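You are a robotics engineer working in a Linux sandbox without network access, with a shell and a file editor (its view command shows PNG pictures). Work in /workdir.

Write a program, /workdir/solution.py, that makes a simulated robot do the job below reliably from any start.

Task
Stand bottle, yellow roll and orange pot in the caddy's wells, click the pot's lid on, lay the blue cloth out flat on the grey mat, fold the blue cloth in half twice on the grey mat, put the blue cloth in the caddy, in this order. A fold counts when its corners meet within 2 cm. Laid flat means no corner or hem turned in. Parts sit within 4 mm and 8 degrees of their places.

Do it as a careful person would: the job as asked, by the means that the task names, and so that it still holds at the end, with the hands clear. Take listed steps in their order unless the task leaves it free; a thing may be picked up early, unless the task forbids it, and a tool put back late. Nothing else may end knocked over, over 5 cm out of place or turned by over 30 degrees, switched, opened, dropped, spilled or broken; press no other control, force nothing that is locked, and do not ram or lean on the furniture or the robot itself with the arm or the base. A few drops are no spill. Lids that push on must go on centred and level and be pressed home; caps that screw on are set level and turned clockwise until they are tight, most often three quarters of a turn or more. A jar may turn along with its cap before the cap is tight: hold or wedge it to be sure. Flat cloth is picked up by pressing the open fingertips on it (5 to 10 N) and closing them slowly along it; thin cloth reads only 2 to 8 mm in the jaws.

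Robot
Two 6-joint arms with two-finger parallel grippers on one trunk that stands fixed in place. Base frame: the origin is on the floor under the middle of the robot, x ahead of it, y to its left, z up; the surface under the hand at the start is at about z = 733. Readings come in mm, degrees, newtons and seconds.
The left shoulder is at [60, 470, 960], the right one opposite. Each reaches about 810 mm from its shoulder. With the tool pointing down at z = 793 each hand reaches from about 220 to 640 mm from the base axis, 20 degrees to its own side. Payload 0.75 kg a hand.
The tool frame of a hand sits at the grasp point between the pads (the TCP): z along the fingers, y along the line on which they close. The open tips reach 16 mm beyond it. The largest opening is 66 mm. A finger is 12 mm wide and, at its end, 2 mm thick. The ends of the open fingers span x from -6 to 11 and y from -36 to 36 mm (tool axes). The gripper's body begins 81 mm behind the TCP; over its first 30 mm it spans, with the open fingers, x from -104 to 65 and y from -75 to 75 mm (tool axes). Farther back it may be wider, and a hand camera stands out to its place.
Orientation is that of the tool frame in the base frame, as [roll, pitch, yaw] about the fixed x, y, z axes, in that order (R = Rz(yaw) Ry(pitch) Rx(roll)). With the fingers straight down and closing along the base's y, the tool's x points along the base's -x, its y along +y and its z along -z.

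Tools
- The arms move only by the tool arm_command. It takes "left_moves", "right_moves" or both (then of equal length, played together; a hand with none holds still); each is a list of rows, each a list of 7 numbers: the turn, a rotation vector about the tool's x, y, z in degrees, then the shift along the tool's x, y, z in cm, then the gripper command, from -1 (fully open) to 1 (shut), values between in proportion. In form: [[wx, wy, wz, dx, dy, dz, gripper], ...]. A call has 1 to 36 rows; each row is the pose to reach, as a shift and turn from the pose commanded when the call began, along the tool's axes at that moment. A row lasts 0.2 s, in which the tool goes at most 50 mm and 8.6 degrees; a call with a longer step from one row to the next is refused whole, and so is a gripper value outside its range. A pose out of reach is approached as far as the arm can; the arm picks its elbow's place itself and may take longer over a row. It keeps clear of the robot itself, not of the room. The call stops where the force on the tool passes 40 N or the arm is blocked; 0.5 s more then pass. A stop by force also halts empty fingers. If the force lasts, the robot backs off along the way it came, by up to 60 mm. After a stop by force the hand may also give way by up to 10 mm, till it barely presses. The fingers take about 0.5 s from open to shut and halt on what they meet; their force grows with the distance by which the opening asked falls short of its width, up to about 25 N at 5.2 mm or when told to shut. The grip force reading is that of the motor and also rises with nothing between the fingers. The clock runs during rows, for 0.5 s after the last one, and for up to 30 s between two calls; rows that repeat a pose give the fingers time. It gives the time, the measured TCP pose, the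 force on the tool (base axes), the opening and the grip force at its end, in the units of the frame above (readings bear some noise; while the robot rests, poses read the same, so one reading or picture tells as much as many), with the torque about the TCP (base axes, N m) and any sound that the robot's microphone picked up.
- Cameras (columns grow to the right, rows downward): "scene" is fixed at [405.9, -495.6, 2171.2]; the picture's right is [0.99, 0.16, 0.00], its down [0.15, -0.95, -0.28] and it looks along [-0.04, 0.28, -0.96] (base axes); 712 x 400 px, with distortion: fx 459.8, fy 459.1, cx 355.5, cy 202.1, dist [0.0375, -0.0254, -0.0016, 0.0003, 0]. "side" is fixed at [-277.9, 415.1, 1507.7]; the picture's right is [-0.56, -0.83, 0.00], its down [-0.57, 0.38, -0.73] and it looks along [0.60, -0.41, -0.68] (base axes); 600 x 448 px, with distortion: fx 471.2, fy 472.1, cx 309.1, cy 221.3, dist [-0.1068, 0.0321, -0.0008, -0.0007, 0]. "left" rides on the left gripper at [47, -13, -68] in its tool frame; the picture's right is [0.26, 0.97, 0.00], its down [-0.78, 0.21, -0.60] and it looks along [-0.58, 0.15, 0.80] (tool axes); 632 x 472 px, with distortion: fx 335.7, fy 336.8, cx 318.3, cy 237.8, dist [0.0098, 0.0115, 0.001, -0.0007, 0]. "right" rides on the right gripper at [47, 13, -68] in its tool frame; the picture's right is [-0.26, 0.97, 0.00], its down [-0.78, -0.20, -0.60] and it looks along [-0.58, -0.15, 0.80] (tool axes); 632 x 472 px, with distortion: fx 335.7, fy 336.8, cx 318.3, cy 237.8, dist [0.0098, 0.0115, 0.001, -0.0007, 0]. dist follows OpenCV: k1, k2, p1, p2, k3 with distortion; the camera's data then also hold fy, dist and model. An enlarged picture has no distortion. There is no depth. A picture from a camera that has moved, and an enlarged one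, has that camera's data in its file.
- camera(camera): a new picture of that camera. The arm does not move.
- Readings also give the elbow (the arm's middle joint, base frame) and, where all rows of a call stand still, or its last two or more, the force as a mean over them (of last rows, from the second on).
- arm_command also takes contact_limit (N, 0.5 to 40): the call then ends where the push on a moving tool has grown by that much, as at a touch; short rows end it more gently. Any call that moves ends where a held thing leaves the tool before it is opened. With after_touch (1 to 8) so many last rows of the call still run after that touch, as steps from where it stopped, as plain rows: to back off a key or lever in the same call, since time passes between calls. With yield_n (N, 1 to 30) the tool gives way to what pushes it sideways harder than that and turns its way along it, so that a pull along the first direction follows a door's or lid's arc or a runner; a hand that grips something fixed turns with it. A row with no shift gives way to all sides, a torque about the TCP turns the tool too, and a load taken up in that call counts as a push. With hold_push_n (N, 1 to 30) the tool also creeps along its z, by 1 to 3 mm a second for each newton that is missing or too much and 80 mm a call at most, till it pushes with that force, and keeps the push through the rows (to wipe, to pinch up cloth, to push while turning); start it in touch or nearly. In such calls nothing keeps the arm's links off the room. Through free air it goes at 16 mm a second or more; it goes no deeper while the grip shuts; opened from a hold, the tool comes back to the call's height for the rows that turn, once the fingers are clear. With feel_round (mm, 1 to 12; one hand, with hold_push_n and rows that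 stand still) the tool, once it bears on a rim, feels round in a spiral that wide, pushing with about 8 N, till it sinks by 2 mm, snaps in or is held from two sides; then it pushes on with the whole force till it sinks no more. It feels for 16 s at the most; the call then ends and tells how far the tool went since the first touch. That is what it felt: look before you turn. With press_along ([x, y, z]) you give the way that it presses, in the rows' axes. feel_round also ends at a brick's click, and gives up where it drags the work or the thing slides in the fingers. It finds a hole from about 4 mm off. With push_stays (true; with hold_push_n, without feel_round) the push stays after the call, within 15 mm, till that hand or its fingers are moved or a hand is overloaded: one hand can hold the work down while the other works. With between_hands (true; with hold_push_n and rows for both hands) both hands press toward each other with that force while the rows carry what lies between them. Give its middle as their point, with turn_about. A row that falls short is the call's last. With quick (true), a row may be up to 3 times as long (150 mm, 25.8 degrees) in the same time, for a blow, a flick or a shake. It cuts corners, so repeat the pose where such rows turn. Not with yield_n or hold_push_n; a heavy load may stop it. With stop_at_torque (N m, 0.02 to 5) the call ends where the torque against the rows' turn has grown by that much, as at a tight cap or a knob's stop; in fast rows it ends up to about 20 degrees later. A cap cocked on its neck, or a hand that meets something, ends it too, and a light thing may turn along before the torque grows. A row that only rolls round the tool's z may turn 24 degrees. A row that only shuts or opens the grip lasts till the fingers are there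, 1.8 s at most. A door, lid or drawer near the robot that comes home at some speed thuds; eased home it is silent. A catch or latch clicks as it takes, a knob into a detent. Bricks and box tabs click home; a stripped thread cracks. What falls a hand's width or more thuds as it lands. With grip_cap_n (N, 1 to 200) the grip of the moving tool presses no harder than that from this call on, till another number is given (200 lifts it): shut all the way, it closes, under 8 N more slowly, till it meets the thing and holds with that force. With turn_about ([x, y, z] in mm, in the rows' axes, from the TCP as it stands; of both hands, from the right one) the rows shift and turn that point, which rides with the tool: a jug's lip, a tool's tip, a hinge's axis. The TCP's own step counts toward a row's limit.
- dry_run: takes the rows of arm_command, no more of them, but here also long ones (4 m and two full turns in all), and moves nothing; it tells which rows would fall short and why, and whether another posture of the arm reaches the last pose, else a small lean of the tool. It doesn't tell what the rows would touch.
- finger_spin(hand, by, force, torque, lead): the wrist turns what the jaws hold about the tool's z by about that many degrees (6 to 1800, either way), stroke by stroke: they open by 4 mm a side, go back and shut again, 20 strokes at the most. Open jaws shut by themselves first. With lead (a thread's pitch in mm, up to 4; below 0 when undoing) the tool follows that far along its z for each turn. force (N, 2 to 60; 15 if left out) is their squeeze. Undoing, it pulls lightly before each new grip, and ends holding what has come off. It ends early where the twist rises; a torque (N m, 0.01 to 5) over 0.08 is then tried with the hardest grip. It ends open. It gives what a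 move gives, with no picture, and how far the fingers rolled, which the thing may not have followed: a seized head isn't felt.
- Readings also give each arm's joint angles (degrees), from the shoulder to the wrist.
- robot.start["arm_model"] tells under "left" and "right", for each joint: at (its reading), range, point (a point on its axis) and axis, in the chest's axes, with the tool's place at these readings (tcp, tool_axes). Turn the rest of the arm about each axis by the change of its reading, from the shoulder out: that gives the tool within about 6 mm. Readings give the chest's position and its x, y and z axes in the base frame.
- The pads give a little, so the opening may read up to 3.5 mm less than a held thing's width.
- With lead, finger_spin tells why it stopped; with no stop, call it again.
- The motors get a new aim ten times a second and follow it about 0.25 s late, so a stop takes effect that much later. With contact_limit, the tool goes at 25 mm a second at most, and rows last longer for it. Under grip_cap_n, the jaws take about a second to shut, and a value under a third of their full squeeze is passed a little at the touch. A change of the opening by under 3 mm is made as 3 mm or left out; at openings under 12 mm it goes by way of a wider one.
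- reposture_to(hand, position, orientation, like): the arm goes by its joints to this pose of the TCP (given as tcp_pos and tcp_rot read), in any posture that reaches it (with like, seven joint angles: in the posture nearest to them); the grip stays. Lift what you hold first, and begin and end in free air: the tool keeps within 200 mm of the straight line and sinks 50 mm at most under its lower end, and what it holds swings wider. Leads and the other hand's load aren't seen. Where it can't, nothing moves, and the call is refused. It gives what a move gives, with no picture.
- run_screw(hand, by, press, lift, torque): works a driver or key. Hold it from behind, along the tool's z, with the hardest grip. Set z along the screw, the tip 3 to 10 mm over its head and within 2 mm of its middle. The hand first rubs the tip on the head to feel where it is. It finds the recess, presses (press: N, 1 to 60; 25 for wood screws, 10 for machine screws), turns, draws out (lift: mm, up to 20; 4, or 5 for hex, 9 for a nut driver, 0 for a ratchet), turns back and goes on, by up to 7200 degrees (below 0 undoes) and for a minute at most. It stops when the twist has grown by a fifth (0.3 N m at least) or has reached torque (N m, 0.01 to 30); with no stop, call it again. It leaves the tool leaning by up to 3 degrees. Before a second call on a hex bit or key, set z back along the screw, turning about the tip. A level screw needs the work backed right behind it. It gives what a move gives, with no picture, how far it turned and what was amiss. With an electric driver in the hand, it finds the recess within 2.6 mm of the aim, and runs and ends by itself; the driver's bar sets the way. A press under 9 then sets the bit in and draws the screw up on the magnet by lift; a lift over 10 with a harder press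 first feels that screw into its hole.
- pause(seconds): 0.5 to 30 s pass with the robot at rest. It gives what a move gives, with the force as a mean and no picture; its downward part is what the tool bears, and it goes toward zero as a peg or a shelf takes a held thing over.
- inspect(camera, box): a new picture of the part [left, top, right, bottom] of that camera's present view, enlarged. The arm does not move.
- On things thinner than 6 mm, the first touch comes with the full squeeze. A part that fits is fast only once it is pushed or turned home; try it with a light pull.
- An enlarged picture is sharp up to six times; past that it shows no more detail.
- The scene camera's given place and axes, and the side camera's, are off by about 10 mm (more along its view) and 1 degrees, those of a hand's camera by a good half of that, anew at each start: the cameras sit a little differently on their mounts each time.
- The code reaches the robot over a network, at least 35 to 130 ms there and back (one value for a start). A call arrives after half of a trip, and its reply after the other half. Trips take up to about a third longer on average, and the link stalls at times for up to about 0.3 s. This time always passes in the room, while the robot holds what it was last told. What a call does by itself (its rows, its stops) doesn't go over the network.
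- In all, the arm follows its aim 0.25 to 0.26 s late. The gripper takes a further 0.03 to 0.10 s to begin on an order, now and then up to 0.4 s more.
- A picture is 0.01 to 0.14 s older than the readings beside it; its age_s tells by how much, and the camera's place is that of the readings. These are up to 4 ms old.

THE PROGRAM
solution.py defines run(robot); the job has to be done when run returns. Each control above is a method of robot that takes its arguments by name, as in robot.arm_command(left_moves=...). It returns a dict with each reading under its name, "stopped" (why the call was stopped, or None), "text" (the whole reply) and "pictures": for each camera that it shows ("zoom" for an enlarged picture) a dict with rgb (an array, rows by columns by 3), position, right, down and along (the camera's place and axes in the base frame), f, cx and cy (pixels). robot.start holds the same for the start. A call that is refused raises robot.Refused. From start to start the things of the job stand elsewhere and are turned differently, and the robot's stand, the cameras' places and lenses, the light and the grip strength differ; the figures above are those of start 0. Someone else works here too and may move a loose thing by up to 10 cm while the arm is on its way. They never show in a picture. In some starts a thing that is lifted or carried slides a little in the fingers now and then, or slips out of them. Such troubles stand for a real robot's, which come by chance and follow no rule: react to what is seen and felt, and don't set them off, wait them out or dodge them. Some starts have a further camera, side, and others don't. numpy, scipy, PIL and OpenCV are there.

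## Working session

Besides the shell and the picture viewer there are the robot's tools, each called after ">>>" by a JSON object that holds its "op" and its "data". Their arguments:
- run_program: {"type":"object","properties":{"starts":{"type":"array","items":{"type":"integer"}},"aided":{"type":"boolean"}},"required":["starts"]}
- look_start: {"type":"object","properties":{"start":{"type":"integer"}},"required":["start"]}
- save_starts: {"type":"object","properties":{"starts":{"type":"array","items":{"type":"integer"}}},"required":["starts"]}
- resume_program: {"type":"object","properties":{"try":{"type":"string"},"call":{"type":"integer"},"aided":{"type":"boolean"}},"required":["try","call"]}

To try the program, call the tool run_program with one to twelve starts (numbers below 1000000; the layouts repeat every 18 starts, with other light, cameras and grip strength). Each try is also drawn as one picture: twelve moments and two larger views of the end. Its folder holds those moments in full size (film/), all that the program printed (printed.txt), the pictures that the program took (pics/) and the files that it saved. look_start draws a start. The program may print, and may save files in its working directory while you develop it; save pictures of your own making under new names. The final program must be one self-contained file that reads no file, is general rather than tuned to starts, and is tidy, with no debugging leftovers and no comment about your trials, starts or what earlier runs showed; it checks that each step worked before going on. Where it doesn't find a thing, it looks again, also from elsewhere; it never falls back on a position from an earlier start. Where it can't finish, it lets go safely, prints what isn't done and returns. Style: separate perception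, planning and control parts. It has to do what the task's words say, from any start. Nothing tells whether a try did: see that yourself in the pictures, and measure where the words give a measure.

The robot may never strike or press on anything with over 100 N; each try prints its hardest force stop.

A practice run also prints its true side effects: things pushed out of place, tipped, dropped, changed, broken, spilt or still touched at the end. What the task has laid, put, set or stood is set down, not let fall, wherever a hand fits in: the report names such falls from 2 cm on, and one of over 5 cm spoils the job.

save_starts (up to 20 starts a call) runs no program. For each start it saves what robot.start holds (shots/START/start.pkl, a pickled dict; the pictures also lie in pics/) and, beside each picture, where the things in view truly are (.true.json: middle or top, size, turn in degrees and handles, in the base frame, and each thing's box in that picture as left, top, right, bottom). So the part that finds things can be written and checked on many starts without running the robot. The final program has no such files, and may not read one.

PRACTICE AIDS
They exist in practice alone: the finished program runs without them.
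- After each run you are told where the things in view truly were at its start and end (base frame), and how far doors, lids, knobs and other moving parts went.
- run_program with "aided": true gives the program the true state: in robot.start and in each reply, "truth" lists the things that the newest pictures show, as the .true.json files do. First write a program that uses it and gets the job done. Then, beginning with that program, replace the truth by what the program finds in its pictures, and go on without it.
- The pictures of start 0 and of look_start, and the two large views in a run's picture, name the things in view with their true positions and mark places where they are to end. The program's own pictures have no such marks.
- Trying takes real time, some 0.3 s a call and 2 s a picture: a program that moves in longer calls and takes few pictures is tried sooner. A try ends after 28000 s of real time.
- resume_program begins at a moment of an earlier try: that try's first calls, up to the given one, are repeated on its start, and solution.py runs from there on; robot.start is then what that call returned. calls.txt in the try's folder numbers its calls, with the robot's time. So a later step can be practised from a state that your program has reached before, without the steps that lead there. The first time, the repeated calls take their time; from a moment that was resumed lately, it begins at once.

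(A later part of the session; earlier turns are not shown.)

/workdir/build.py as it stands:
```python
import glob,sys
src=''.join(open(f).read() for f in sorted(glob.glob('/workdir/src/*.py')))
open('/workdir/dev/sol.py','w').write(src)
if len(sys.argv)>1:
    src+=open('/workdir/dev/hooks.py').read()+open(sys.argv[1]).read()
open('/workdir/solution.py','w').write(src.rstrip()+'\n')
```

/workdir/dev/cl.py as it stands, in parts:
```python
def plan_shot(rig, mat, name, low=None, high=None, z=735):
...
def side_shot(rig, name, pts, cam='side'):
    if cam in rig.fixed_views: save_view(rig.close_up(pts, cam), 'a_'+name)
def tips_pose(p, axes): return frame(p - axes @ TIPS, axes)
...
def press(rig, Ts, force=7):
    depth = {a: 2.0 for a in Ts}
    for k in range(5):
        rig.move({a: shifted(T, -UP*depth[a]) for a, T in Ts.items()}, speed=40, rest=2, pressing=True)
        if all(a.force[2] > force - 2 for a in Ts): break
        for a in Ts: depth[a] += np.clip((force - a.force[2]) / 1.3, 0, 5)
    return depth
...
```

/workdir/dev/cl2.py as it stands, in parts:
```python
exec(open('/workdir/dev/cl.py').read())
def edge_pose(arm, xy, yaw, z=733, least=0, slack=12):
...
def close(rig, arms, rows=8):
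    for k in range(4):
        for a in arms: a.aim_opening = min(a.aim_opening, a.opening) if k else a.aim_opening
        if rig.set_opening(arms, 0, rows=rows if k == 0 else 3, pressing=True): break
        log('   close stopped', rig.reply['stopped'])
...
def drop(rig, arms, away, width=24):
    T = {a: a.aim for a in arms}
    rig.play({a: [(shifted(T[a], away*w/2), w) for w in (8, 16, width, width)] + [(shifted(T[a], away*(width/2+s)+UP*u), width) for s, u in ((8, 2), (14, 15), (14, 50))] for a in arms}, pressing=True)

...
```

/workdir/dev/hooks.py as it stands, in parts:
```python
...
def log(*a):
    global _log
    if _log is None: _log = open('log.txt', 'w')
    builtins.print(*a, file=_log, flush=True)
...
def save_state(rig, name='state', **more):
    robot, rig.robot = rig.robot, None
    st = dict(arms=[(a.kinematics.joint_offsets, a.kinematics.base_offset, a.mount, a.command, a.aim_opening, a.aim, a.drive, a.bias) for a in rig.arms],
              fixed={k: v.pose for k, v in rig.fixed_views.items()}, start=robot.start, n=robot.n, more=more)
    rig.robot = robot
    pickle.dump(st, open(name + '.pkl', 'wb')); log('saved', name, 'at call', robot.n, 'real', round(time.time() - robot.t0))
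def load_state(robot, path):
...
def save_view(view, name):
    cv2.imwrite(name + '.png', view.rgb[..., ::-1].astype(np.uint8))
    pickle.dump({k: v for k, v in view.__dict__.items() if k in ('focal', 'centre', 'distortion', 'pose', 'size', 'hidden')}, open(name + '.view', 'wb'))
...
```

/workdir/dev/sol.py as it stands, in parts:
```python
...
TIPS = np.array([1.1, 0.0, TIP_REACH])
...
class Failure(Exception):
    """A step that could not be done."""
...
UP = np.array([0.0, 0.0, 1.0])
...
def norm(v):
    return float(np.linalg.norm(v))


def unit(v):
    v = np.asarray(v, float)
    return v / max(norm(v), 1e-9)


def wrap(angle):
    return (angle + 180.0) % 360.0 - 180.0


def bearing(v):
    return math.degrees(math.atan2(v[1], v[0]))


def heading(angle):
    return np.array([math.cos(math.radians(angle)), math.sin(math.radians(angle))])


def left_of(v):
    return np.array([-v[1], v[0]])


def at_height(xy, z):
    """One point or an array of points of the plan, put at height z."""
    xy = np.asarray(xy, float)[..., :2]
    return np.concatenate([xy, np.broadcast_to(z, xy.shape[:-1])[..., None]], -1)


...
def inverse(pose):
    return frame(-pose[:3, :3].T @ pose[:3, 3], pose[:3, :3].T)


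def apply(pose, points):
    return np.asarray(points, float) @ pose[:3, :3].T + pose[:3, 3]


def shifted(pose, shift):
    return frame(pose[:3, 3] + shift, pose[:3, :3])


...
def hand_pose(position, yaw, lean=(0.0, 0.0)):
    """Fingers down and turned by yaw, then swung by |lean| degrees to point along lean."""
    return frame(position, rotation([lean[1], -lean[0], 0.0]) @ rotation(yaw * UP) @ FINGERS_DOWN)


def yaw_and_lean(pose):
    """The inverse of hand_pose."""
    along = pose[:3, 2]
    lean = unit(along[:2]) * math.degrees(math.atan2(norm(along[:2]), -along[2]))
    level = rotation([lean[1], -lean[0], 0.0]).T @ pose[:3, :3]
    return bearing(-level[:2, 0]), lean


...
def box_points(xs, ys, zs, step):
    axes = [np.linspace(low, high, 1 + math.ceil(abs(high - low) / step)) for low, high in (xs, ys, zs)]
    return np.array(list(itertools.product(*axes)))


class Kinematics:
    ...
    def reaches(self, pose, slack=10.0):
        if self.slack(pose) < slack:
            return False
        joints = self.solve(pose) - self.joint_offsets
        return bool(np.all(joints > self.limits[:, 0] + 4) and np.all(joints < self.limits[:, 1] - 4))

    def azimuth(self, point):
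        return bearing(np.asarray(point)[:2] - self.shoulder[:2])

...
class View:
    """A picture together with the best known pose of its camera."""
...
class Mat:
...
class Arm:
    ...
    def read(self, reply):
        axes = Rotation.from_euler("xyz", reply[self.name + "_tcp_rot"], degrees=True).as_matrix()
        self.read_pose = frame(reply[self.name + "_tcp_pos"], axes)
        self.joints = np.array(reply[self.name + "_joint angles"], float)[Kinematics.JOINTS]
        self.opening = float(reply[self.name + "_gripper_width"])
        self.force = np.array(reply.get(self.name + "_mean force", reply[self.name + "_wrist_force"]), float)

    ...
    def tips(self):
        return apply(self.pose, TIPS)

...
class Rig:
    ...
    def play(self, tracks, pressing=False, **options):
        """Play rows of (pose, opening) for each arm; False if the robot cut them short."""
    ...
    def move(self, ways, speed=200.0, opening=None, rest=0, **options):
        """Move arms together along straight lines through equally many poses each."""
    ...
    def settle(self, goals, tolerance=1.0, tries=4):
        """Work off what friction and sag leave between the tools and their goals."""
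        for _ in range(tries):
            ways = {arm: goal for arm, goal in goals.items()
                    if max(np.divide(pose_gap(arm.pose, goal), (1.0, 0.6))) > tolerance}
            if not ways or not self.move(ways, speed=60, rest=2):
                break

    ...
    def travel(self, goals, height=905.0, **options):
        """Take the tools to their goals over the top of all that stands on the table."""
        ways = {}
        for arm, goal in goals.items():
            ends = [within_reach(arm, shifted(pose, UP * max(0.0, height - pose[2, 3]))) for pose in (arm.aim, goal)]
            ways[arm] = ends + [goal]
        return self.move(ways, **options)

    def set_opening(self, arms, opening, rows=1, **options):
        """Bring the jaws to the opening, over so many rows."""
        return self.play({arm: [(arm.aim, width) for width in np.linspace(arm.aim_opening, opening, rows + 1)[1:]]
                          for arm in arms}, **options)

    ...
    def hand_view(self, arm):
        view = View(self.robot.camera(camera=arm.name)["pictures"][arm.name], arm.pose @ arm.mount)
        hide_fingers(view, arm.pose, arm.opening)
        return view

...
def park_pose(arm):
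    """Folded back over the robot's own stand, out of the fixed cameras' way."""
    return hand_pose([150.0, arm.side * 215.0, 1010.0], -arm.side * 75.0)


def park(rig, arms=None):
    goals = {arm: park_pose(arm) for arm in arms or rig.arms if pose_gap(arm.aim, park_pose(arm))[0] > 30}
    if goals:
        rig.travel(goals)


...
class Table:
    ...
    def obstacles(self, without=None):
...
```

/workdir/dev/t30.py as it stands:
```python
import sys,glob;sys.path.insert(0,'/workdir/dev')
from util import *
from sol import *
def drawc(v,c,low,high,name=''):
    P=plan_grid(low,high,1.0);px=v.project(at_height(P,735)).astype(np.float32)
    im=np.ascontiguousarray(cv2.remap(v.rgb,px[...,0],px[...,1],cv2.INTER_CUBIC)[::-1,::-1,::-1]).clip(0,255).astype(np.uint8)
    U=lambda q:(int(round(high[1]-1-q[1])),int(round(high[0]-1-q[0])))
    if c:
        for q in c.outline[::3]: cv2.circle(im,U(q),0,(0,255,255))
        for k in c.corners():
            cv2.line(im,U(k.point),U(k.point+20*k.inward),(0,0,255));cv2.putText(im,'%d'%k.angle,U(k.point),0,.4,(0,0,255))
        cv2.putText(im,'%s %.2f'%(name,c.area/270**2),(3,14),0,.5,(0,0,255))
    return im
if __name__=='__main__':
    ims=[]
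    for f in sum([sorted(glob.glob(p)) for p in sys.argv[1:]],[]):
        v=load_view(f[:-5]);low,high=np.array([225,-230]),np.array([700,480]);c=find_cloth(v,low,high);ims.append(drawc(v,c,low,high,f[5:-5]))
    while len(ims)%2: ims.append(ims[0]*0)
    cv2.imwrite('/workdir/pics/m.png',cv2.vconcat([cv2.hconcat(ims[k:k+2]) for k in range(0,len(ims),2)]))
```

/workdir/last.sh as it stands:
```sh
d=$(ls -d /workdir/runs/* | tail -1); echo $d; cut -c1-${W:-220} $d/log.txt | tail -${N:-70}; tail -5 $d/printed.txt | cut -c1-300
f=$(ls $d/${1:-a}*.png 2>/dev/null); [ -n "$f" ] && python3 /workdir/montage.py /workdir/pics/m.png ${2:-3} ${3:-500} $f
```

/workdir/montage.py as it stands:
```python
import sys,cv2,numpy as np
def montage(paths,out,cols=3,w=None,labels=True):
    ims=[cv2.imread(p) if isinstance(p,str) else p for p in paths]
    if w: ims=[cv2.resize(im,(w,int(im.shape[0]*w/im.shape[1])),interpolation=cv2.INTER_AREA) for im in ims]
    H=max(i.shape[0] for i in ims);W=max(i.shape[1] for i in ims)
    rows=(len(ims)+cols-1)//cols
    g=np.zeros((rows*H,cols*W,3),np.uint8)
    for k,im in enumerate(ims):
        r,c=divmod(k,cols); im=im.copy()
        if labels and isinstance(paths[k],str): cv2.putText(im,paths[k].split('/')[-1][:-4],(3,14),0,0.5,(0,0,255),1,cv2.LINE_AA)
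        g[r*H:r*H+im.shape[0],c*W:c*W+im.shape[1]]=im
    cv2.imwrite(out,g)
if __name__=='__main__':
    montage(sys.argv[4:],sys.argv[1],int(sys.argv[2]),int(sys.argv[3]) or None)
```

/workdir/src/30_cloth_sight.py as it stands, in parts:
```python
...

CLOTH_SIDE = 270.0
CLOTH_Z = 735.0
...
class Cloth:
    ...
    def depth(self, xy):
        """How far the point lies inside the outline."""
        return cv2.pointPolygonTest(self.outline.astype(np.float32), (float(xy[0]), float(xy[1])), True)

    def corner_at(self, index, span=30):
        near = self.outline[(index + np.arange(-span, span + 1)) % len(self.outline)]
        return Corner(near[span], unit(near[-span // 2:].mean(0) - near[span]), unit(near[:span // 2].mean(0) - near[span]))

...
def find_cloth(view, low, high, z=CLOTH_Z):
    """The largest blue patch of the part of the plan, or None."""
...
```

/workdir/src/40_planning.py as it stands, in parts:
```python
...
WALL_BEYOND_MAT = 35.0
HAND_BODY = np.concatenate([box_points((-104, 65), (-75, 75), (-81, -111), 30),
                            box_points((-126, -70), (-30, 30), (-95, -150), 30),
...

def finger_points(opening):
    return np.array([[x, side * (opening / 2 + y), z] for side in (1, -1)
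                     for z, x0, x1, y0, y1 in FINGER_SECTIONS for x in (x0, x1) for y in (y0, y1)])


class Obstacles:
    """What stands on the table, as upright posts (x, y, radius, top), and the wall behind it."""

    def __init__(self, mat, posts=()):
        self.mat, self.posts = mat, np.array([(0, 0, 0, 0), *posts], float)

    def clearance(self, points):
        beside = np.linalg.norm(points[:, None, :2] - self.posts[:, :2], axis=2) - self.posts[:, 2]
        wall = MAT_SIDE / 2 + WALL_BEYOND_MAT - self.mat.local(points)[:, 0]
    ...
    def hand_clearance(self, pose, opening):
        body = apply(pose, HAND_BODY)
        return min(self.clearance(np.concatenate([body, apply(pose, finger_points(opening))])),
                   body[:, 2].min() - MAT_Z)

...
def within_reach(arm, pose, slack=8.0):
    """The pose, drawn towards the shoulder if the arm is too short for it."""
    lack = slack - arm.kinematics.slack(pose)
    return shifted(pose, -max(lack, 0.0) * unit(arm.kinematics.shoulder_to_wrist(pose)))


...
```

```bash
cd /workdir; bash last.sh "[ah]" 4 400
```

```text
/workdir/runs/029_start2
0 [[283, -176, 731], [468, 13, 741], [314, 233, 731], [426, -1, 734]] 0.53 sides [227. 266. 268. 260.]
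  beta left 0 rel 0
  beta right 15 rel -15
  pressed left [324.8 216.  734.7] want [325.5 216.7 734.7] F [-2.1  1.   7.4] depth 2.2 lean 11
  pressed right [439.8  22.3 738.8] want [436.9  17.2 733. ] F [-3.  -3.9  6. ] depth 6.8 lean 20
  lifted left open 1.9
  lifted right open 10.4
  gap 213.2 214.4 [-1.4  1.9 -1.1] [0.6 1.3 0.9] 1.9 10.5
  gap 219.2 217.7 [ 1.7 -3.   0.3] [1.3 3.1 0.8] 1.9 10.5
   [text] 551 ['left hand out of reach, approached as far as the arm can: row 5 (row 5: joint 2 at its end (1 is at the shoulder); short by 8.0 mm and 0.0 degrees)', 'right hand out of reach, approached as far as the arm
11 [[319, -143, 734], [603, -93, 734], [583, 153, 742], [311, 149, 736]] 0.86 sides [293. 289. 248. 272.]
  beta left 0 rel 0
  beta right 0 rel 0
  pressed left [312.7 128.7 737.5] want [312.3 129.1 734.7] F [-1.1  4.8 14.5] depth 2.0 lean 11
  pressed right [ 319.1 -124.4  737.2] want [ 318.6 -123.9  734.7] F [-2.  -3.7 13. ] depth 2.0 lean 11
   [text] 560 ['stopped in row 3 (right hand): the held thing left the tool; the commanded pose is now the measured one']
  lifted left open 1.9
  lifted right open 0.0
  beta right 0 rel 0
  pressed right [ 320.5 -123.1  739.6] want [ 318.6 -123.9  736.5] F [-4.1 -5.1 10.5] depth 2.0 lean 14
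  lifted right open 0.0
  beta right 0 rel 0
  pressed right [ 322.3 -121.1  741. ] want [ 321.5 -120.9  738.2] F [-6.4 -9.3 15.6] depth 2.0 lean 18
  lifted right open 0.0
  beta right 0 rel 0
  pressed right [ 326.8 -113.9  744.7] want [ 324.5 -117.8  740. ] F [-2.  -3.5 11.9] depth 2.0 lean 22
  lifted right open 2.0
  gap 230.0 231.7 [ 6.4 -3.3  1.3] [-5.6 -3.7 -2.1] 1.9 2.0
  gap 236.0 233.5 [ 6.5 -3.6  1.3] [6.  3.8 1. ] 1.9 2.0
21 [[314, -95, 734], [566, -88, 734], [624, 165, 738], [331, 173, 745]] 0.94 sides [270. 252. 261. 293.]
saved state at call 589 real 136
```

View /workdir/pics/m.png

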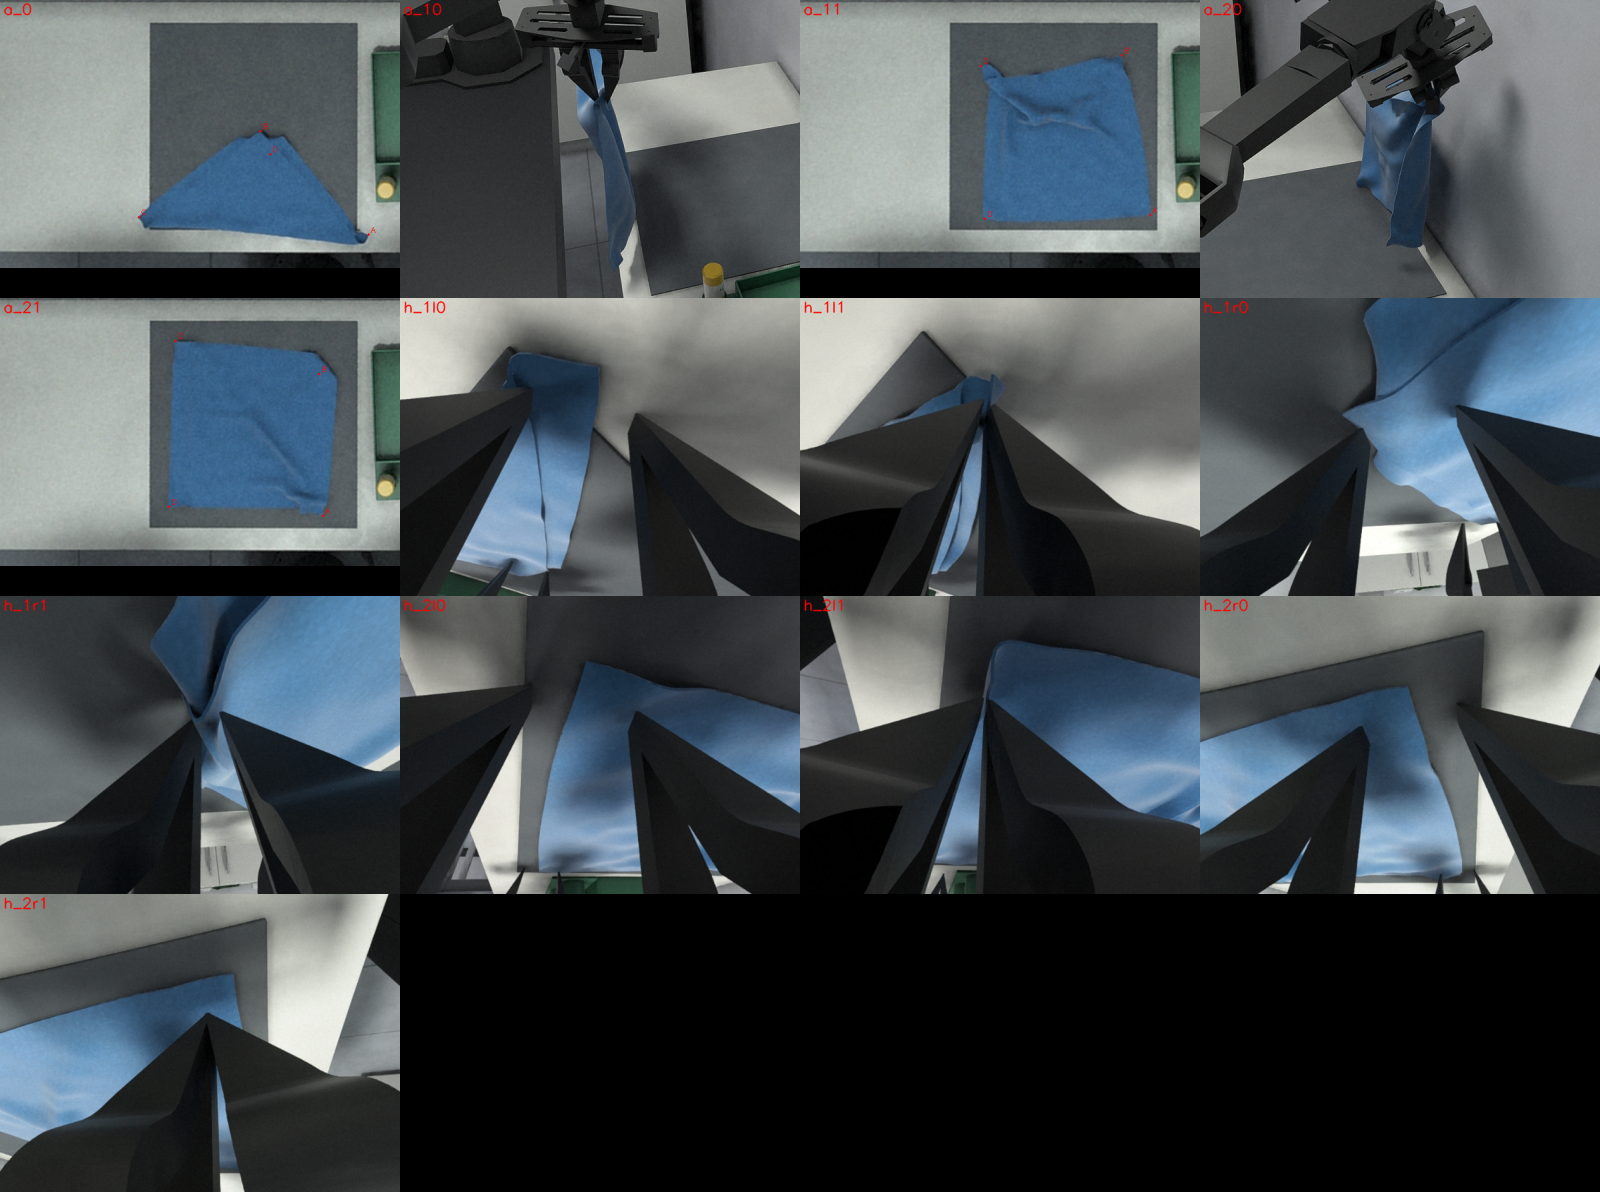

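```bash
cd /workdir; sed -i 's/^CLOTH_SIDE = 270.0/CLOTH_SIDE = 293.0/' src/30_cloth_sight.py; sed -i 's/270\*\*2/CLOTH_SIDE**2/' dev/t30.py; cat > dev/cl3.py <<'EOF'
exec(open('/workdir/dev/cl2.py').read())
def look(rig, mat, name):
    C = plan_shot(rig, mat, name, low=(mat.centre[0]-225, mat.centre[1]-225), high=(mat.centre[0]+225, mat.centre[1]+225))
    v = load_view_('v_'+name); return find_cloth(v, mat.centre-240, mat.centre+240), C
def load_view_(name):
    v=View.__new__(View);v.__dict__.update(pickle.load(open(name+'.view','rb')));v.rgb=cv2.imread(name+'.png')[...,::-1].astype(np.float32);v.fields={};return v
def spot_pose(arm, outer, n, opening, roll, t, least=10):
    """outer finger at `outer`, closing along n, yaw towards t"""
    t = left_of(n)*np.sign(left_of(n)@t)
    for lean in range(least, 42, 2):
        T = tips_pose(at_height(outer + opening/2*n, 734), hand_pose((0,0,0), bearing(t), lean*t + roll*n)[:3,:3])
        if arm.kinematics.reaches(T, 12): return T
    raise Failure('no spot pose')
def pinch2(rig, Ts, opening, mode='press', force=7, rows=8, lift=35, height=860):
    rig.travel({a: shifted(T, UP*25) for a, T in Ts.items()}, opening=opening, height=height)
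    rig.settle({a: shifted(T, UP*10) for a, T in Ts.items()}, 1.5)
    if mode == 'press':
        d = press(rig, {a: shifted(T, UP*2) for a, T in Ts.items()}, force); info = [(a.tips[2].round(1), a.force[2]) for a in Ts]
        close(rig, list(Ts), rows)
    else:
        rig.move({a: shifted(T, UP*3) for a, T in Ts.items()}, speed=40, pressing=True)
        rig.play({a: [(a.aim, opening)]*8 for a in Ts}, pressing=True, hold_push_n=force); info = [(a.tips[2].round(1), a.force[2]) for a in Ts]
        if not rig.set_opening(list(Ts), 0, rows=rows, pressing=True, hold_push_n=force): log('   stopped'); rig.set_opening(list(Ts), 0, rows=3, pressing=True, hold_push_n=force)
    o = [a.opening for a in Ts]
    rig.move({a: shifted(T, UP*lift) for a, T in Ts.items()}, speed=80, rest=1, opening=0)
    log('   z,F', np.array(info).ravel(), 'shut', o, 'lifted', [a.opening for a in Ts])
EOF
cat > dev/e24.py <<'EOF'
exec(open('/workdir/dev/cl3.py').read())
def run(robot):
    rig,more=load_state(robot,'/workdir/runs/029_start2/state.pkl');mat=Mat(*more['mat']);L,R=rig.arms
    V=[(30,6,0,'press',7),(30,6,0,'hold',6),(20,6,0,'press',7),(40,6,0,'hold',6),(30,-8,2,'press',7),(30,-8,0,'hold',6),(40,-10,3,'hold',6),(20,6,0,'hold',6),(30,-6,0,'press',7),(30,6,0,'press',12),(30,6,0,'press',4)]
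    for i,(op,dep,roll,mode,F) in enumerate(V):
        cl,C=look(rig,mat,'%02d'%i);k=np.argsort(C[:,0])[:2];k=k[np.argsort(-C[k,1])]
        P,Q=C[k,:2];e=unit(Q-P);n=left_of(e);log('VAR',i,op,dep,roll,mode,F)
        def edge(p):
            s=np.arange(-30,30,.5);return p+n*s[np.argmax([cl.depth(p+n*x)>0 for x in s])]
        Ts={L:spot_pose(L,edge(P+16*e)+dep*n,n,op,roll,e),R:spot_pose(R,edge(Q-16*e)+dep*n,n,op,roll,-e)}
        pinch2(rig,Ts,op,mode,F)
        if i in(0,2,4,6):
            for a in rig.arms: save_view(rig.hand_view(a),'h_%d%s'%(i,a.name[0]))
        rig.move({a:shifted(T,UP*6+at_height(n*op/2,0)) for a,T in Ts.items()},speed=80)
        drop(rig,rig.arms,at_height(-n,0));rig.travel({a:shifted(a.aim,np.array([-60,a.side*130,130])) for a in rig.arms} if 0 else {a:park_pose(a) for a in rig.arms},speed=240)
    look(rig,mat,'99')
EOF
python3 build.py dev/e24.py
```

```text
(no output)
```

>>> {"op": "resume_program", "data": {"try": "029_start2", "call": 589, "aided": true}}

```text
start 2: the program ran to its end; ended at 913 s after 141 calls; force stops 0; side effects: none; picture: runs/030_start2/film.png
truly, at the start (base frame, mm): caddy middle [476.0, -285.0, 745.0], turned 93.0 degrees; small cleaner bottle middle [351.0, 305.0, 782.0], turned 11.0 degrees; bag roll middle [495.0, 275.0, 772.0], turned 150.0 degrees; shard pot middle [299.0, 460.0, 760.0], turned 9.0 degrees; shard pot lid middle [477.0, 379.0, 743.0], turned 96.0 degrees; blue cloth middle [643.0, 373.0, 747.0], its own corners [[682.0, 446.0, 731.0], [636.0, 381.0, 731.0], [554.0, 298.0, 731.0], [687.0, 349.0, 731.0]], 20% lying open; grey mat top [475.0, 29.0, 733.0], turned -90.0 degrees; caddy top [511.0, -283.0, 734.0], turned 93.0 degrees
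truly, at the end (base frame, mm): caddy middle [476.0, -283.0, 745.0], turned 92.0 degrees; small cleaner bottle middle [381.0, -357.0, 786.0], turned 50.0 degrees; bag roll middle [376.0, -209.0, 776.0], turned 84.0 degrees; shard pot middle [377.0, -281.0, 764.0], turned -44.0 degrees; shard pot lid middle [377.0, -281.0, 801.0], turned 94.0 degrees; blue cloth middle [352.0, 60.0, 732.0], its own corners [[252.0, -46.0, 668.0], [436.0, -69.0, 734.0], [514.0, 180.0, 738.0], [260.0, 185.0, 733.0]], 81% lying open; grey mat top [475.0, 29.0, 733.0], turned -90.0 degrees; caddy top [511.0, -282.0, 734.0], turned 92.0 degrees
```

```bash
cd /workdir; W=150 bash last.sh "[ah]" 6 270
```

```text
/workdir/runs/030_start2
00 [[314, -95, 734], [566, -88, 734], [624, 165, 738], [331, 173, 745]] 0.94 sides [270. 252. 261. 293.]
VAR 0 30 6 0 press 7
   z,F [736.7   7.2 736.9   6.4] shut [2.0, 2.4] lifted [2.0, 2.4]
01 [[309, -96, 734], [551, -86, 734], [608, 165, 738], [333, 183, 740]] 0.94 sides [281. 242. 258. 276.]
VAR 1 30 6 0 hold 6
   z,F [736.7   7.2 736.6   6.5] shut [2.6, 2.6] lifted [2.6, 2.6]
02 [[295, -102, 734], [531, -93, 734], [592, 158, 738], [314, 183, 736]] 0.93 sides [287. 236. 259. 279.]
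VAR 2 20 6 0 press 7
   z,F [736.9   6.7 737.1   5.2] shut [1.9, 1.9] lifted [0.0, 1.9]
03 [[285, -104, 742], [530, -90, 734], [580, 165, 738], [290, 170, 737]] 0.94 sides [275. 246. 261. 290.]
VAR 3 40 6 0 hold 6
   z,F [736.9   7.7 736.8   6.8] shut [3.4, 2.4] lifted [3.1, 2.4]
04 [[279, -109, 735], [526, -76, 734], [551, 184, 738], [283, 174, 732]] 0.92 sides [284. 249. 262. 268.]
VAR 4 30 -8 2 press 7
   z,F [736.5   8.2 736.3   8.1] shut [2.4, 2.0] lifted [2.4, 1.7]
05 [[275, -119, 732], [516, -76, 734], [544, 183, 738], [271, 165, 731]] 0.93 sides [285. 245. 262. 274.]
VAR 5 30 -8 0 hold 6
   [text] 662 ['stopped in row 7 (left hand): the held thing left the tool; the commanded pose is now the measured one']
   stopped
   z,F [736.9   7.6 737.    6.4] shut [2.4, 0.0] lifted [2.4, 0.0]
06 [[260, -113, 731], [516, -76, 734], [544, 183, 738], [265, 166, 732]] 0.95 sides [280. 259. 262. 280.]
VAR 6 40 -10 3 hold 6
   z,F [735.7   5.7 735.6   6.1] shut [4.8, 3.6] lifted [3.9, 2.4]
07 [[268, -111, 731], [498, -72, 734], [526, 187, 738], [270, 167, 731]] 0.86 sides [279. 233. 262. 257.]
VAR 7 20 6 0 hold 6
   z,F [737.    8.5 736.9   7.5] shut [2.4, 1.0] lifted [2.4, 0.0]
08 [[244, -100, 711], [483, -75, 734], [522, 182, 737], [273, 159, 731]] 0.88 sides [262. 242. 261. 250.]
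VAR 8 30 -6 0 press 7
   [text] 695 ["right hand out of reach, approached as far as the arm can: row 2 (row 2: the arm would meet the robot's body; short by 8.0 mm and 0.0 
   [text] 696 ["right hand out of reach, approached as far as the arm can: row 1 (row 1: the arm would meet the robot's body; short by 11.0 mm and 1.0
   [text] 697 ["right hand out of reach, approached as far as the arm can: row 1 (row 1: the arm would meet the robot's body; short by 13.0 mm and 1.0
   [text] 698 ["right hand out of reach, approached as far as the arm can: row 1 (row 1: the arm would meet the robot's body; short by 12.0 mm and 1.0
   [text] 699 ["right hand out of reach, approached as far as the arm can: row 1 (row 1: the arm would meet the robot's body; short by 13.0 mm and 1.0
   [text] 700 ["right hand out of reach, approached as far as the arm can: row 1 (row 1: the arm would meet the robot's body; short by 13.0 mm and 1.0
   z,F [736.2  30.  750.7   1.5] shut [8.5, 0.0] lifted [2.6, 0.0]
   [text] 704 ["right hand out of reach, approached as far as the arm can: row 2 (row 2: the arm would meet the robot's body; short by 3.0 mm and 0.0 
09 [[251, -77, 696], [466, -68, 734], [517, 187, 738], [249, 172, 739]] 0.86 sides [254. 219. 261. 268.]
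VAR 9 30 6 0 press 12
   z,F [736.5  15.  734.1  13. ] shut [2.2, 2.2] lifted [2.2, 2.2]
10 [[251, -65, 683], [448, -74, 734], [517, 176, 738], [251, 179, 733]] 0.85 sides [250. 204. 260. 266.]
VAR 10 30 6 0 press 4
   z,F [736.8   4.9 736.4   4.3] shut [2.2, 0.0] lifted [2.2, 0.0]
99 [[253, -46, 668], [437, -70, 734], [515, 178, 738], [261, 184, 733]] 0.81 sides [240. 197. 261. 254.]
```

View /workdir/pics/m.png

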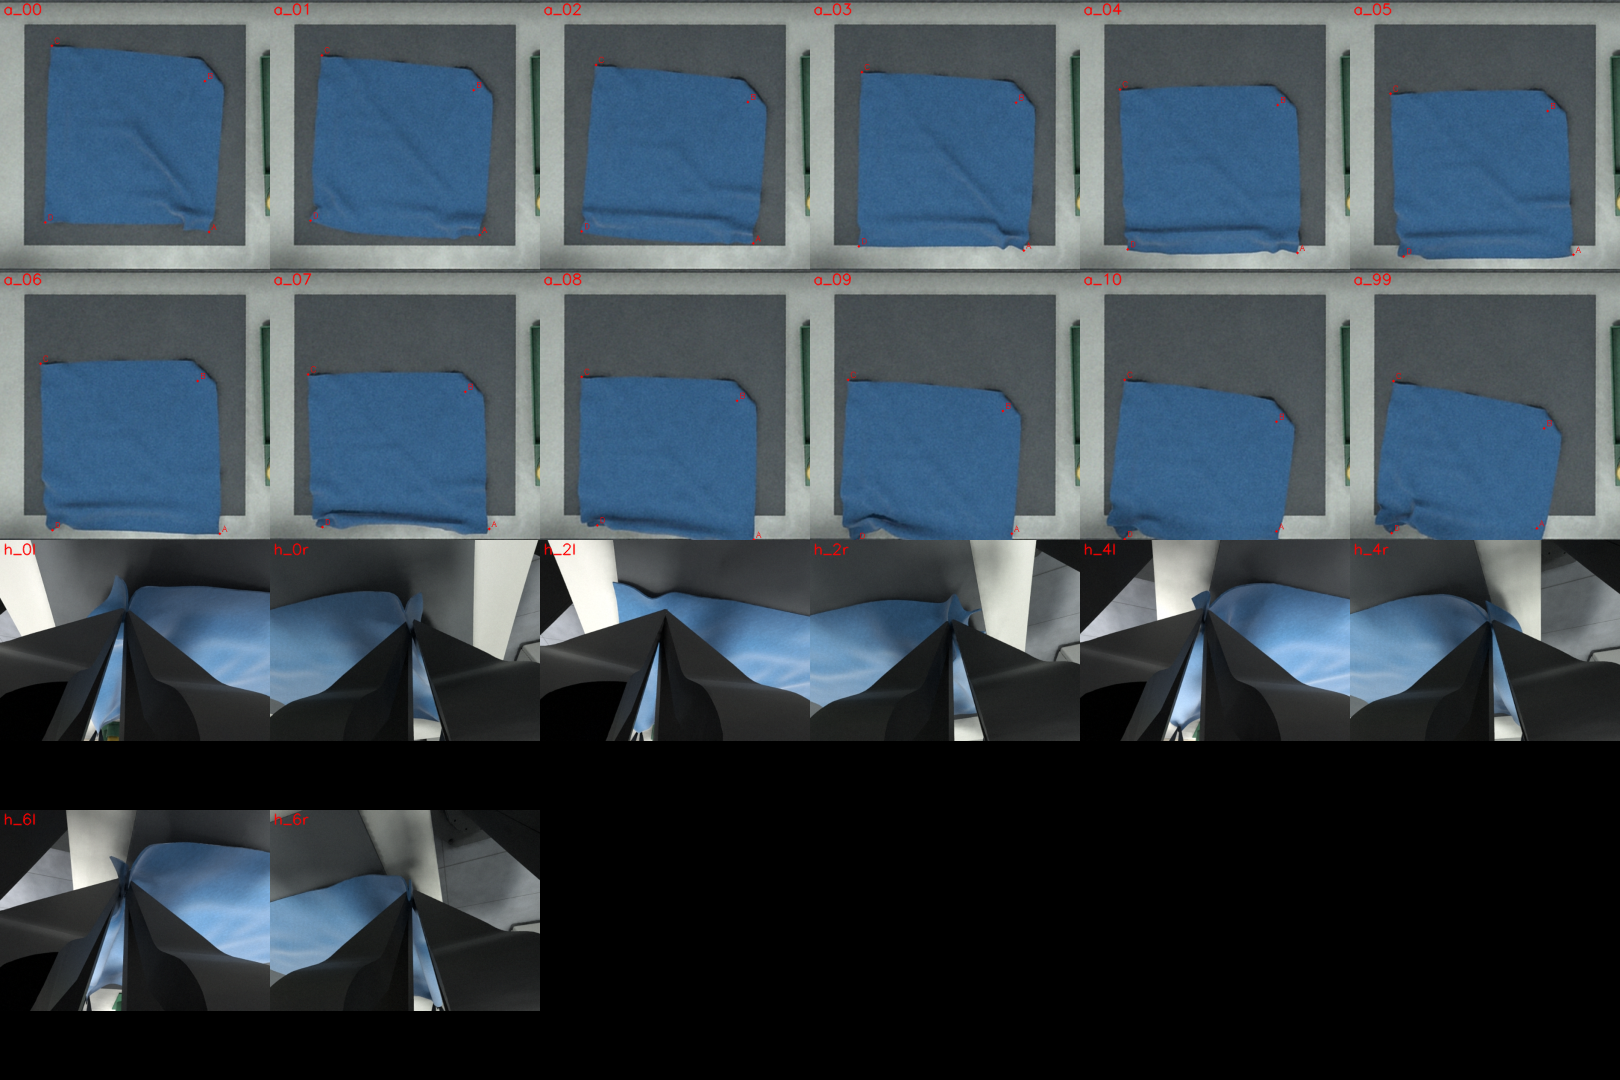

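```bash
cd /workdir; python3 - <<'EOF'
s=open('src/40_planning.py').read()
a=s.index('HAND_BODY =');b=s.index('def finger_points')
s=s[:a]+'''# The gripper's body, the box on its front, its camera and the wrist, in tool axes.
HAND_BOXES = np.array([((-104, 65), (-75, 75), (-111, -81)), ((-126, -70), (-30, 30), (-150, -95)),
                       ((35, 75), (-30, 30), (-81, -56)), ((-45, 45), (-45, 45), (-230, -111))], float)
HAND_BODY = np.concatenate([box_points(*box, 30) for box in HAND_BOXES])


'''+s[b:]
s=s.replace('''class Obstacles:''','''def room_between(poses):
    """The gap between the bodies of two hands."""
    points = np.concatenate([apply(inverse(a) @ b, HAND_BODY) for a, b in itertools.permutations(poses)])[:, None]
    return np.linalg.norm(points - np.clip(points, HAND_BOXES[..., 0], HAND_BOXES[..., 1]), axis=2).min()


class Obstacles:''')
open('src/40_planning.py','w').write(s)
EOF
cat > src/45_cloth_planning.py <<'EOF'
# =============================================================================
# Planning: holds on the cloth
# =============================================================================

NEAREST_HAND = 268.0


def tips_pose(tips, yaw, lean):
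    pose = hand_pose(tips, yaw, lean)
    return shifted(pose, -pose[:3, :3] @ TIPS)


def holding_pose(arm, tips, yaw, lean=(0.0, 0.0)):
    """The hand with its tips at the point, leaning out as far as the arm needs."""
    outward = heading(arm.kinematics.azimuth(tips))
    for more in range(0, 91, 2):
        pose = tips_pose(tips, yaw, lean + more * outward)
        if arm.kinematics.reaches(pose, 14):
            return pose
    return within_reach(arm, tips_pose(tips, yaw, lean + 60 * outward))


class Pinch:
    """Open fingertips on the cloth: the inner one stays on the anchor while the outer one closes on it."""

    def __init__(self, arm, anchor, inward, opening, yaw, lean, roll=0.0):
        self.arm, self.anchor, self.inward, self.opening, self.yaw = arm, anchor, inward, opening, yaw
        self.lean = lean * heading(yaw) + roll * inward
        self.pose = self.pose_at(opening)

    def pose_at(self, opening, z=CLOTH_Z):
        return tips_pose(at_height(self.anchor - self.inward * opening / 2, z), self.yaw, self.lean)


def plan_pinch(arm, anchor, inward, opening, facing, obstacles, roll=0.0, least_lean=0):
    """The cost and the most upright pinch that the arm can make there, facing that way if it can."""
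    best = (np.inf, None)
    for yaw in (bearing(inward) + 90, bearing(inward) - 90):
        for lean in sorted(range(-36, 40, 3), key=lambda lean: abs(lean - least_lean)):
            cost = 0.5 * abs(lean - least_lean) + 0.25 * abs(wrap(yaw - facing))
            if cost >= best[0]:
                break
            pinch = Pinch(arm, anchor, inward, opening, yaw, lean, roll)
            poses = (pinch.pose_at(opening, CLOTH_Z - 6), pinch.pose_at(0, CLOTH_Z - 6), pinch.pose_at(opening, CLOTH_Z + 40))
            if all(arm.kinematics.reaches(pose, 12) for pose in poses) \
                    and obstacles.hand_clearance(pinch.pose, opening) > 6:
                best = (cost, pinch)
    return best


def plan_corner_pinch(arm, cloth, point, along, across, obstacles, margin=6.0, opening=32.0):
    """The cost and a pinch by a corner whose sides run along and across, its jaws as nearly along as may be."""
    best = (np.inf, None)
    for turn in range(0, 91, 15):
        inward = math.cos(math.radians(turn)) * across + math.sin(math.radians(turn)) * along
        outer = point + (margin + 10 * math.cos(math.radians(turn))) * along \
            + (margin + 10 * math.sin(math.radians(turn))) * across
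        outer = cloth.entry(outer, inward, margin)
        facing = bearing(math.cos(math.radians(turn)) * along - math.sin(math.radians(turn)) * across)
        cost, pinch = plan_pinch(arm, outer + opening * inward, inward, opening, facing, obstacles, least_lean=9)
        if cost + 0.3 * turn < best[0]:
            best = (cost + 0.3 * turn, pinch)
    return best


class Bar:
    """The line between two hands that hold the cloth, and how each is turned against it."""

    def __init__(self, pinches):
        left, right = (pinch.anchor for pinch in pinches)
        self.middle, self.length, self.yaw = (left + right) / 2, norm(right - left), bearing(right - left)
        self.turns = {pinch.arm: wrap(pinch.yaw - self.yaw) for pinch in pinches}

    def poses(self, middle, z, length, yaw=-90.0, lean=(0.0, 0.0)):
        return {arm: holding_pose(arm, at_height(middle - arm.side * length / 2 * heading(yaw), z), yaw + turn,
                                  arm.side * 12.0 * heading(yaw) + lean)
                for arm, turn in self.turns.items()}


def ways_through(stops):
    """Each arm's poses, from stops that give a pose for each arm."""
    return {arm: [stop[arm] for stop in stops] for arm in stops[0]}


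EOF
python3 - <<'EOF'
s=open('/workdir/src/30_cloth_sight.py').read()
s=s.replace('''    def corner_at(''','''    def entry(self, xy, way, margin):
        """The point on the line through xy that lies by the margin behind where the line enters the cloth."""
        steps = np.arange(-25.0, 40.0)
        inside = [self.depth(xy + step * way) > 0 for step in steps]
        return xy + (steps[np.argmax(inside)] + margin) * way if any(inside) else xy

    def corner_at(''')
open('/workdir/src/30_cloth_sight.py','w').write(s)
EOF
cat > src/80_cloth.py <<'EOF'
# =============================================================================
# Control: holding the cloth
# =============================================================================

class ClothHands:
    """Pinching, stretching and letting go of the cloth."""

    PRESS = 8.0

    def __init__(self, rig):
        self.rig = rig

    @staticmethod
    def holds(arm):
        return arm.aim_opening < 1 and arm.opening > 0.8

    def _pinch(self, pinches, travel_height):
        rig = self.rig
        rig.travel({p.arm: p.pose_at(p.opening, CLOTH_Z + 40) for p in pinches}, height=travel_height,
                   opening=pinches[0].opening)
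        rig.settle({p.arm: p.pose_at(p.opening, CLOTH_Z + 16) for p in pinches}, 1.5)
        rig.move({p.arm: p.pose_at(p.opening, CLOTH_Z + 5) for p in pinches}, speed=40, pressing=True)
        rig.play({p.arm: [(p.arm.aim, p.opening)] * 8 for p in pinches}, hold_push_n=self.PRESS)
        for rows in (9, 4, 4):
            tracks = {p.arm: [(shifted(p.arm.aim, at_height(p.inward * (p.arm.opening - width) / 2, 0)), width)
                              for width in np.linspace(p.arm.opening, 0, rows + 1)[1:]] for p in pinches}
            if rig.play(tracks, hold_push_n=self.PRESS):
                break
        rig.move({p.arm: p.pose_at(0, CLOTH_Z + 18) for p in pinches}, speed=60, opening=0, rest=1)

    def pinch(self, pinches):
        self._pinch(pinches, 880.0)
        return all(self.holds(p.arm) for p in pinches)

    def stretch(self, bar, middle, z, longest):
        """Draw the hands apart till the cloth holds them back; the length that keeps it just taut."""
        rig, step = self.rig, 7.0
        length, reached = bar.length, None
        while length < longest:
            length += step
            rig.move(bar.poses(middle, z, length), speed=60, rest=1, pressing=True)
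            before, reached = reached, norm(rig.left.tips - rig.right.tips)
            if before is not None and reached - before < 0.45 * step:
                return reached + 1.0
        return length

    def release(self, arms, away, opening=26.0):
        """Open so that the fingers sweep the held hem outwards, then lift them off."""
        away = at_height(away, 0)
        steps = [(width / 2, 0, width) for width in (8, 16, opening, opening)]
        steps += [(opening / 2 + out, up, opening) for out, up in ((8, 2), (14, 14), (14, 45))]
        self.rig.play({arm: [(within_reach(arm, shifted(arm.aim, out * away + up * UP)), width)
                             for out, up, width in steps] for arm in arms}, pressing=True)


EOF
cat > dev/cl4.py <<'EOF'
exec(open('/workdir/dev/cl3.py').read())
def lay(rig, mat, cl, P, Q, tag, margin=6., centre=None, ob=None):
    H = ClothHands(rig); L, R = rig.arms; ob = ob or Obstacles(mat); e = unit(Q-P); n = left_of(e)*np.sign(left_of(e)@(cl.centre-P))
    pl = [plan_corner_pinch(L, cl, P, e, n, ob, margin), plan_corner_pinch(R, cl, Q, -e, n, ob, margin)]; ps = [p[1] for p in pl]
    bar = Bar(ps); log(' plan', [round(p[0]) for p in pl], 'turns', np.array(list(bar.turns.values())), 'len %.0f room %.0f' % (bar.length, room_between([p.pose for p in ps])))
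    if not H.pinch(ps): raise Failure('missed %s %s' % (L.opening, R.opening))
    cx, cy = centre; drop_ = CLOTH_SIDE - margin - 32; x1 = cx - CLOTH_SIDE/2 + drop_; x0 = x1 - drop_ - 75; top = 733 + drop_
    s0 = np.array([x0, cy])
    rig.move(ways_through([bar.poses(bar.middle, 880, bar.length, bar.yaw), bar.poses((bar.middle+s0)/2, top+40, bar.length-4, bar.yaw+wrap(-90-bar.yaw)/2), bar.poses(s0, top+25, bar.length-4)]), speed=200)
    G = H.stretch(bar, s0, top+25, 300); log(' taut %.1f' % G, L.opening, R.opening)
    side_shot(rig, tag+'0', box_points((x0-80,x0+50),(cy-150,cy+150),(730,1040),1000))
    end = bar.poses(np.array([x1+27, cy]), 741, G-2); end = {a: shifted(T, np.array([-27., 0, 0])) for a, T in end.items()}
    rig.move(ways_through([bar.poses(s0, top+10, G), bar.poses(s0+[85, 0], top-20, G), bar.poses(np.array([(x0+85+x1)/2-5, cy]), (top-20+741)/2, G), {a: shifted(T, np.array([-14., 0, 6])) for a, T in end.items()}, end]), speed=150, rest=1, pressing=True)
    log(' end', L.tips, R.tips, L.opening, R.opening, 'lean', yaw_and_lean(L.pose)[1], yaw_and_lean(R.pose)[1])
    H.release(rig.arms, np.array([1., 0])); park(rig)
    return look(rig, mat, tag+'1')
def order(C):
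    """near-left, near-right, far-left, far-right"""
    k = np.argsort(C[:,0]); a, b = k[:2], k[2:]
    return C[np.r_[a[np.argsort(-C[a,1])], b[np.argsort(-C[b,1])]], :2]
EOF
cat > dev/e25.py <<'EOF'
exec(open('/workdir/dev/cl4.py').read())
def run(robot):
    rig,more=load_state(robot,'/workdir/runs/029_start2/state.pkl');mat=Mat(*more['mat']);L,R=rig.arms
    cl,C=look(rig,mat,'0')
    try:
        for i in (1,2,3):
            O=order(C);cl,C=lay(rig,mat,cl,O[0],O[1],str(i),centre=(449,19))
            save_state(rig,'state%d'%i,mat=(mat.centre,mat.yaw),caddy=more['caddy'])
    except Failure as e: log('FAIL',e)
EOF
python3 build.py dev/e25.py
```

```text
(no output)
```

>>> {"op": "resume_program", "data": {"try": "029_start2", "call": 589, "aided": true}}

```text
start 2: the program crashed; ended at 660 s after 2 calls; force stops 0; side effects: none; picture: runs/031_start2/film.png
truly, at the start (base frame, mm): caddy middle [476.0, -285.0, 745.0], turned 93.0 degrees; small cleaner bottle middle [351.0, 305.0, 782.0], turned 11.0 degrees; bag roll middle [495.0, 275.0, 772.0], turned 150.0 degrees; shard pot middle [299.0, 460.0, 760.0], turned 9.0 degrees; shard pot lid middle [477.0, 379.0, 743.0], turned 96.0 degrees; blue cloth middle [643.0, 373.0, 747.0], its own corners [[682.0, 446.0, 731.0], [636.0, 381.0, 731.0], [554.0, 298.0, 731.0], [687.0, 349.0, 731.0]], 20% lying open; grey mat top [475.0, 29.0, 733.0], turned -90.0 degrees; caddy top [511.0, -283.0, 734.0], turned 93.0 degrees
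truly, at the end (base frame, mm): caddy middle [476.0, -283.0, 745.0], turned 92.0 degrees; small cleaner bottle middle [381.0, -357.0, 786.0], turned 50.0 degrees; bag roll middle [376.0, -209.0, 776.0], turned 84.0 degrees; shard pot middle [377.0, -281.0, 764.0], turned -44.0 degrees; shard pot lid middle [377.0, -281.0, 801.0], turned 94.0 degrees; blue cloth middle [467.0, 30.0, 736.0], its own corners [[313.0, -95.0, 734.0], [565.0, -87.0, 734.0], [623.0, 167.0, 738.0], [330.0, 174.0, 745.0]], 94% lying open; grey mat top [475.0, 29.0, 733.0], turned -90.0 degrees; caddy top [511.0, -282.0, 734.0], turned 92.0 degrees; blue tablet carton middle [268.0, -555.0, 738.0], turned 3.0 degrees
Traceback (most recent call last):
  File "solution.py", line 1963, in run
    O=order(C);cl,C=lay(rig,mat,cl,O[0],O[1],str(i),centre=(449,19))
                    ~~~^^^^^^^^^^^^^^^^^^^^^^^^^^^^^^^^^^^^^^^^^^^^^
  File "<string>", line 4, in lay
  File "solution.py", line 1178, in plan_corner_pinch
    cost, pinch = plan_pinch(arm, outer + opening * inward, inward, opening, facing, obstacles, least_lean=9)
                  ~~~~~~~~~~^^^^^^^^^^^^^^^^^^^^^^^^^^^^^^^^^^^^^^^^^^^^^^^^^^^^^^^^^^^^^^^^^^^^^^^^^^^^^^^^^
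  File "solution.py", line 1161, in plan_pinch
    pinch = Pinch(arm, anchor, inward, opening, yaw, lean, roll)
  File "solution.py", line 1147, in __init__
    self.pose = self.pose_at(opening)
                ~~~~~~~~~~~~^^^^^^^^^
  File "solution.py", line 1150, in pose_at
    return tips_pose(at_height(self.anchor - self.inward * opening / 2, z), self.yaw, self.lean)
TypeError: tips_pose() takes 2 positional arguments but 3 were given
```

```bash
cd /workdir; W=170 bash last.sh "[ah]" 4 400
```

```text
/workdir/runs/031_start2
0 [[314, -95, 734], [566, -88, 734], [624, 165, 738], [331, 173, 745]] 0.94 sides [270. 252. 261. 293.]
    self.pose = self.pose_at(opening)
                ~~~~~~~~~~~~^^^^^^^^^
  File "solution.py", line 1150, in pose_at
    return tips_pose(at_height(self.anchor - self.inward * opening / 2, z), self.yaw, self.lean)
TypeError: tips_pose() takes 2 positional arguments but 3 were given
```

View /workdir/pics/m.png

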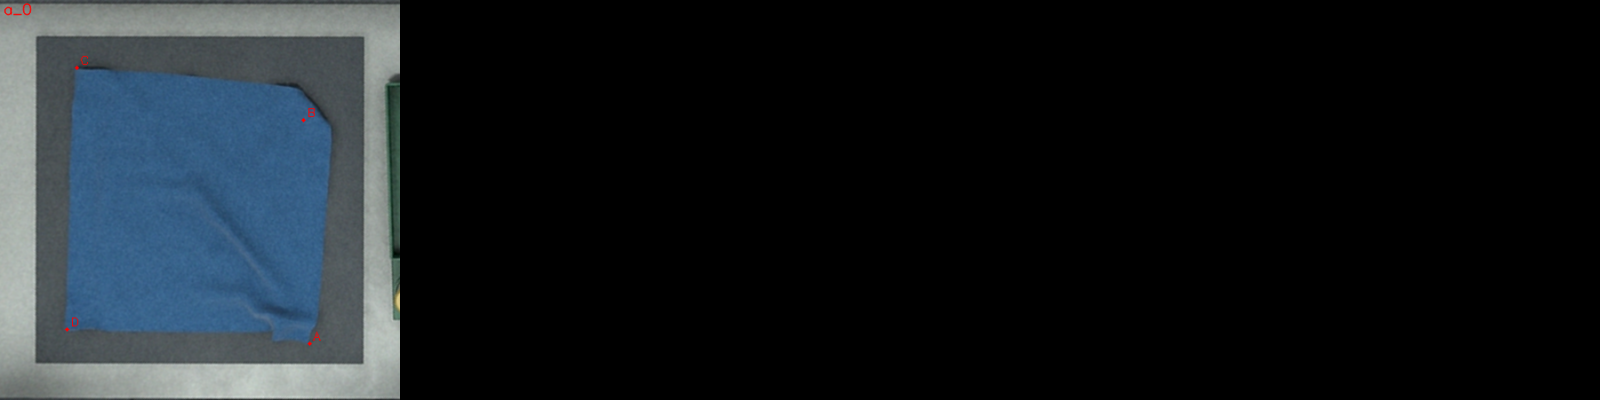

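```bash
cd /workdir; python3 - <<'EOF'
c1=open('dev/cl.py').read();c3=open('dev/cl3.py').read();c4=open('dev/cl4.py').read()
s=c1[:c1.index('def tips_pose')]+c3[c3.index('def look'):c3.index('def spot_pose')]+c4[c4.index('def lay'):]
open('dev/cl4.py','w').write(s)
EOF
python3 build.py dev/e25.py
```

```text
(no output)
```

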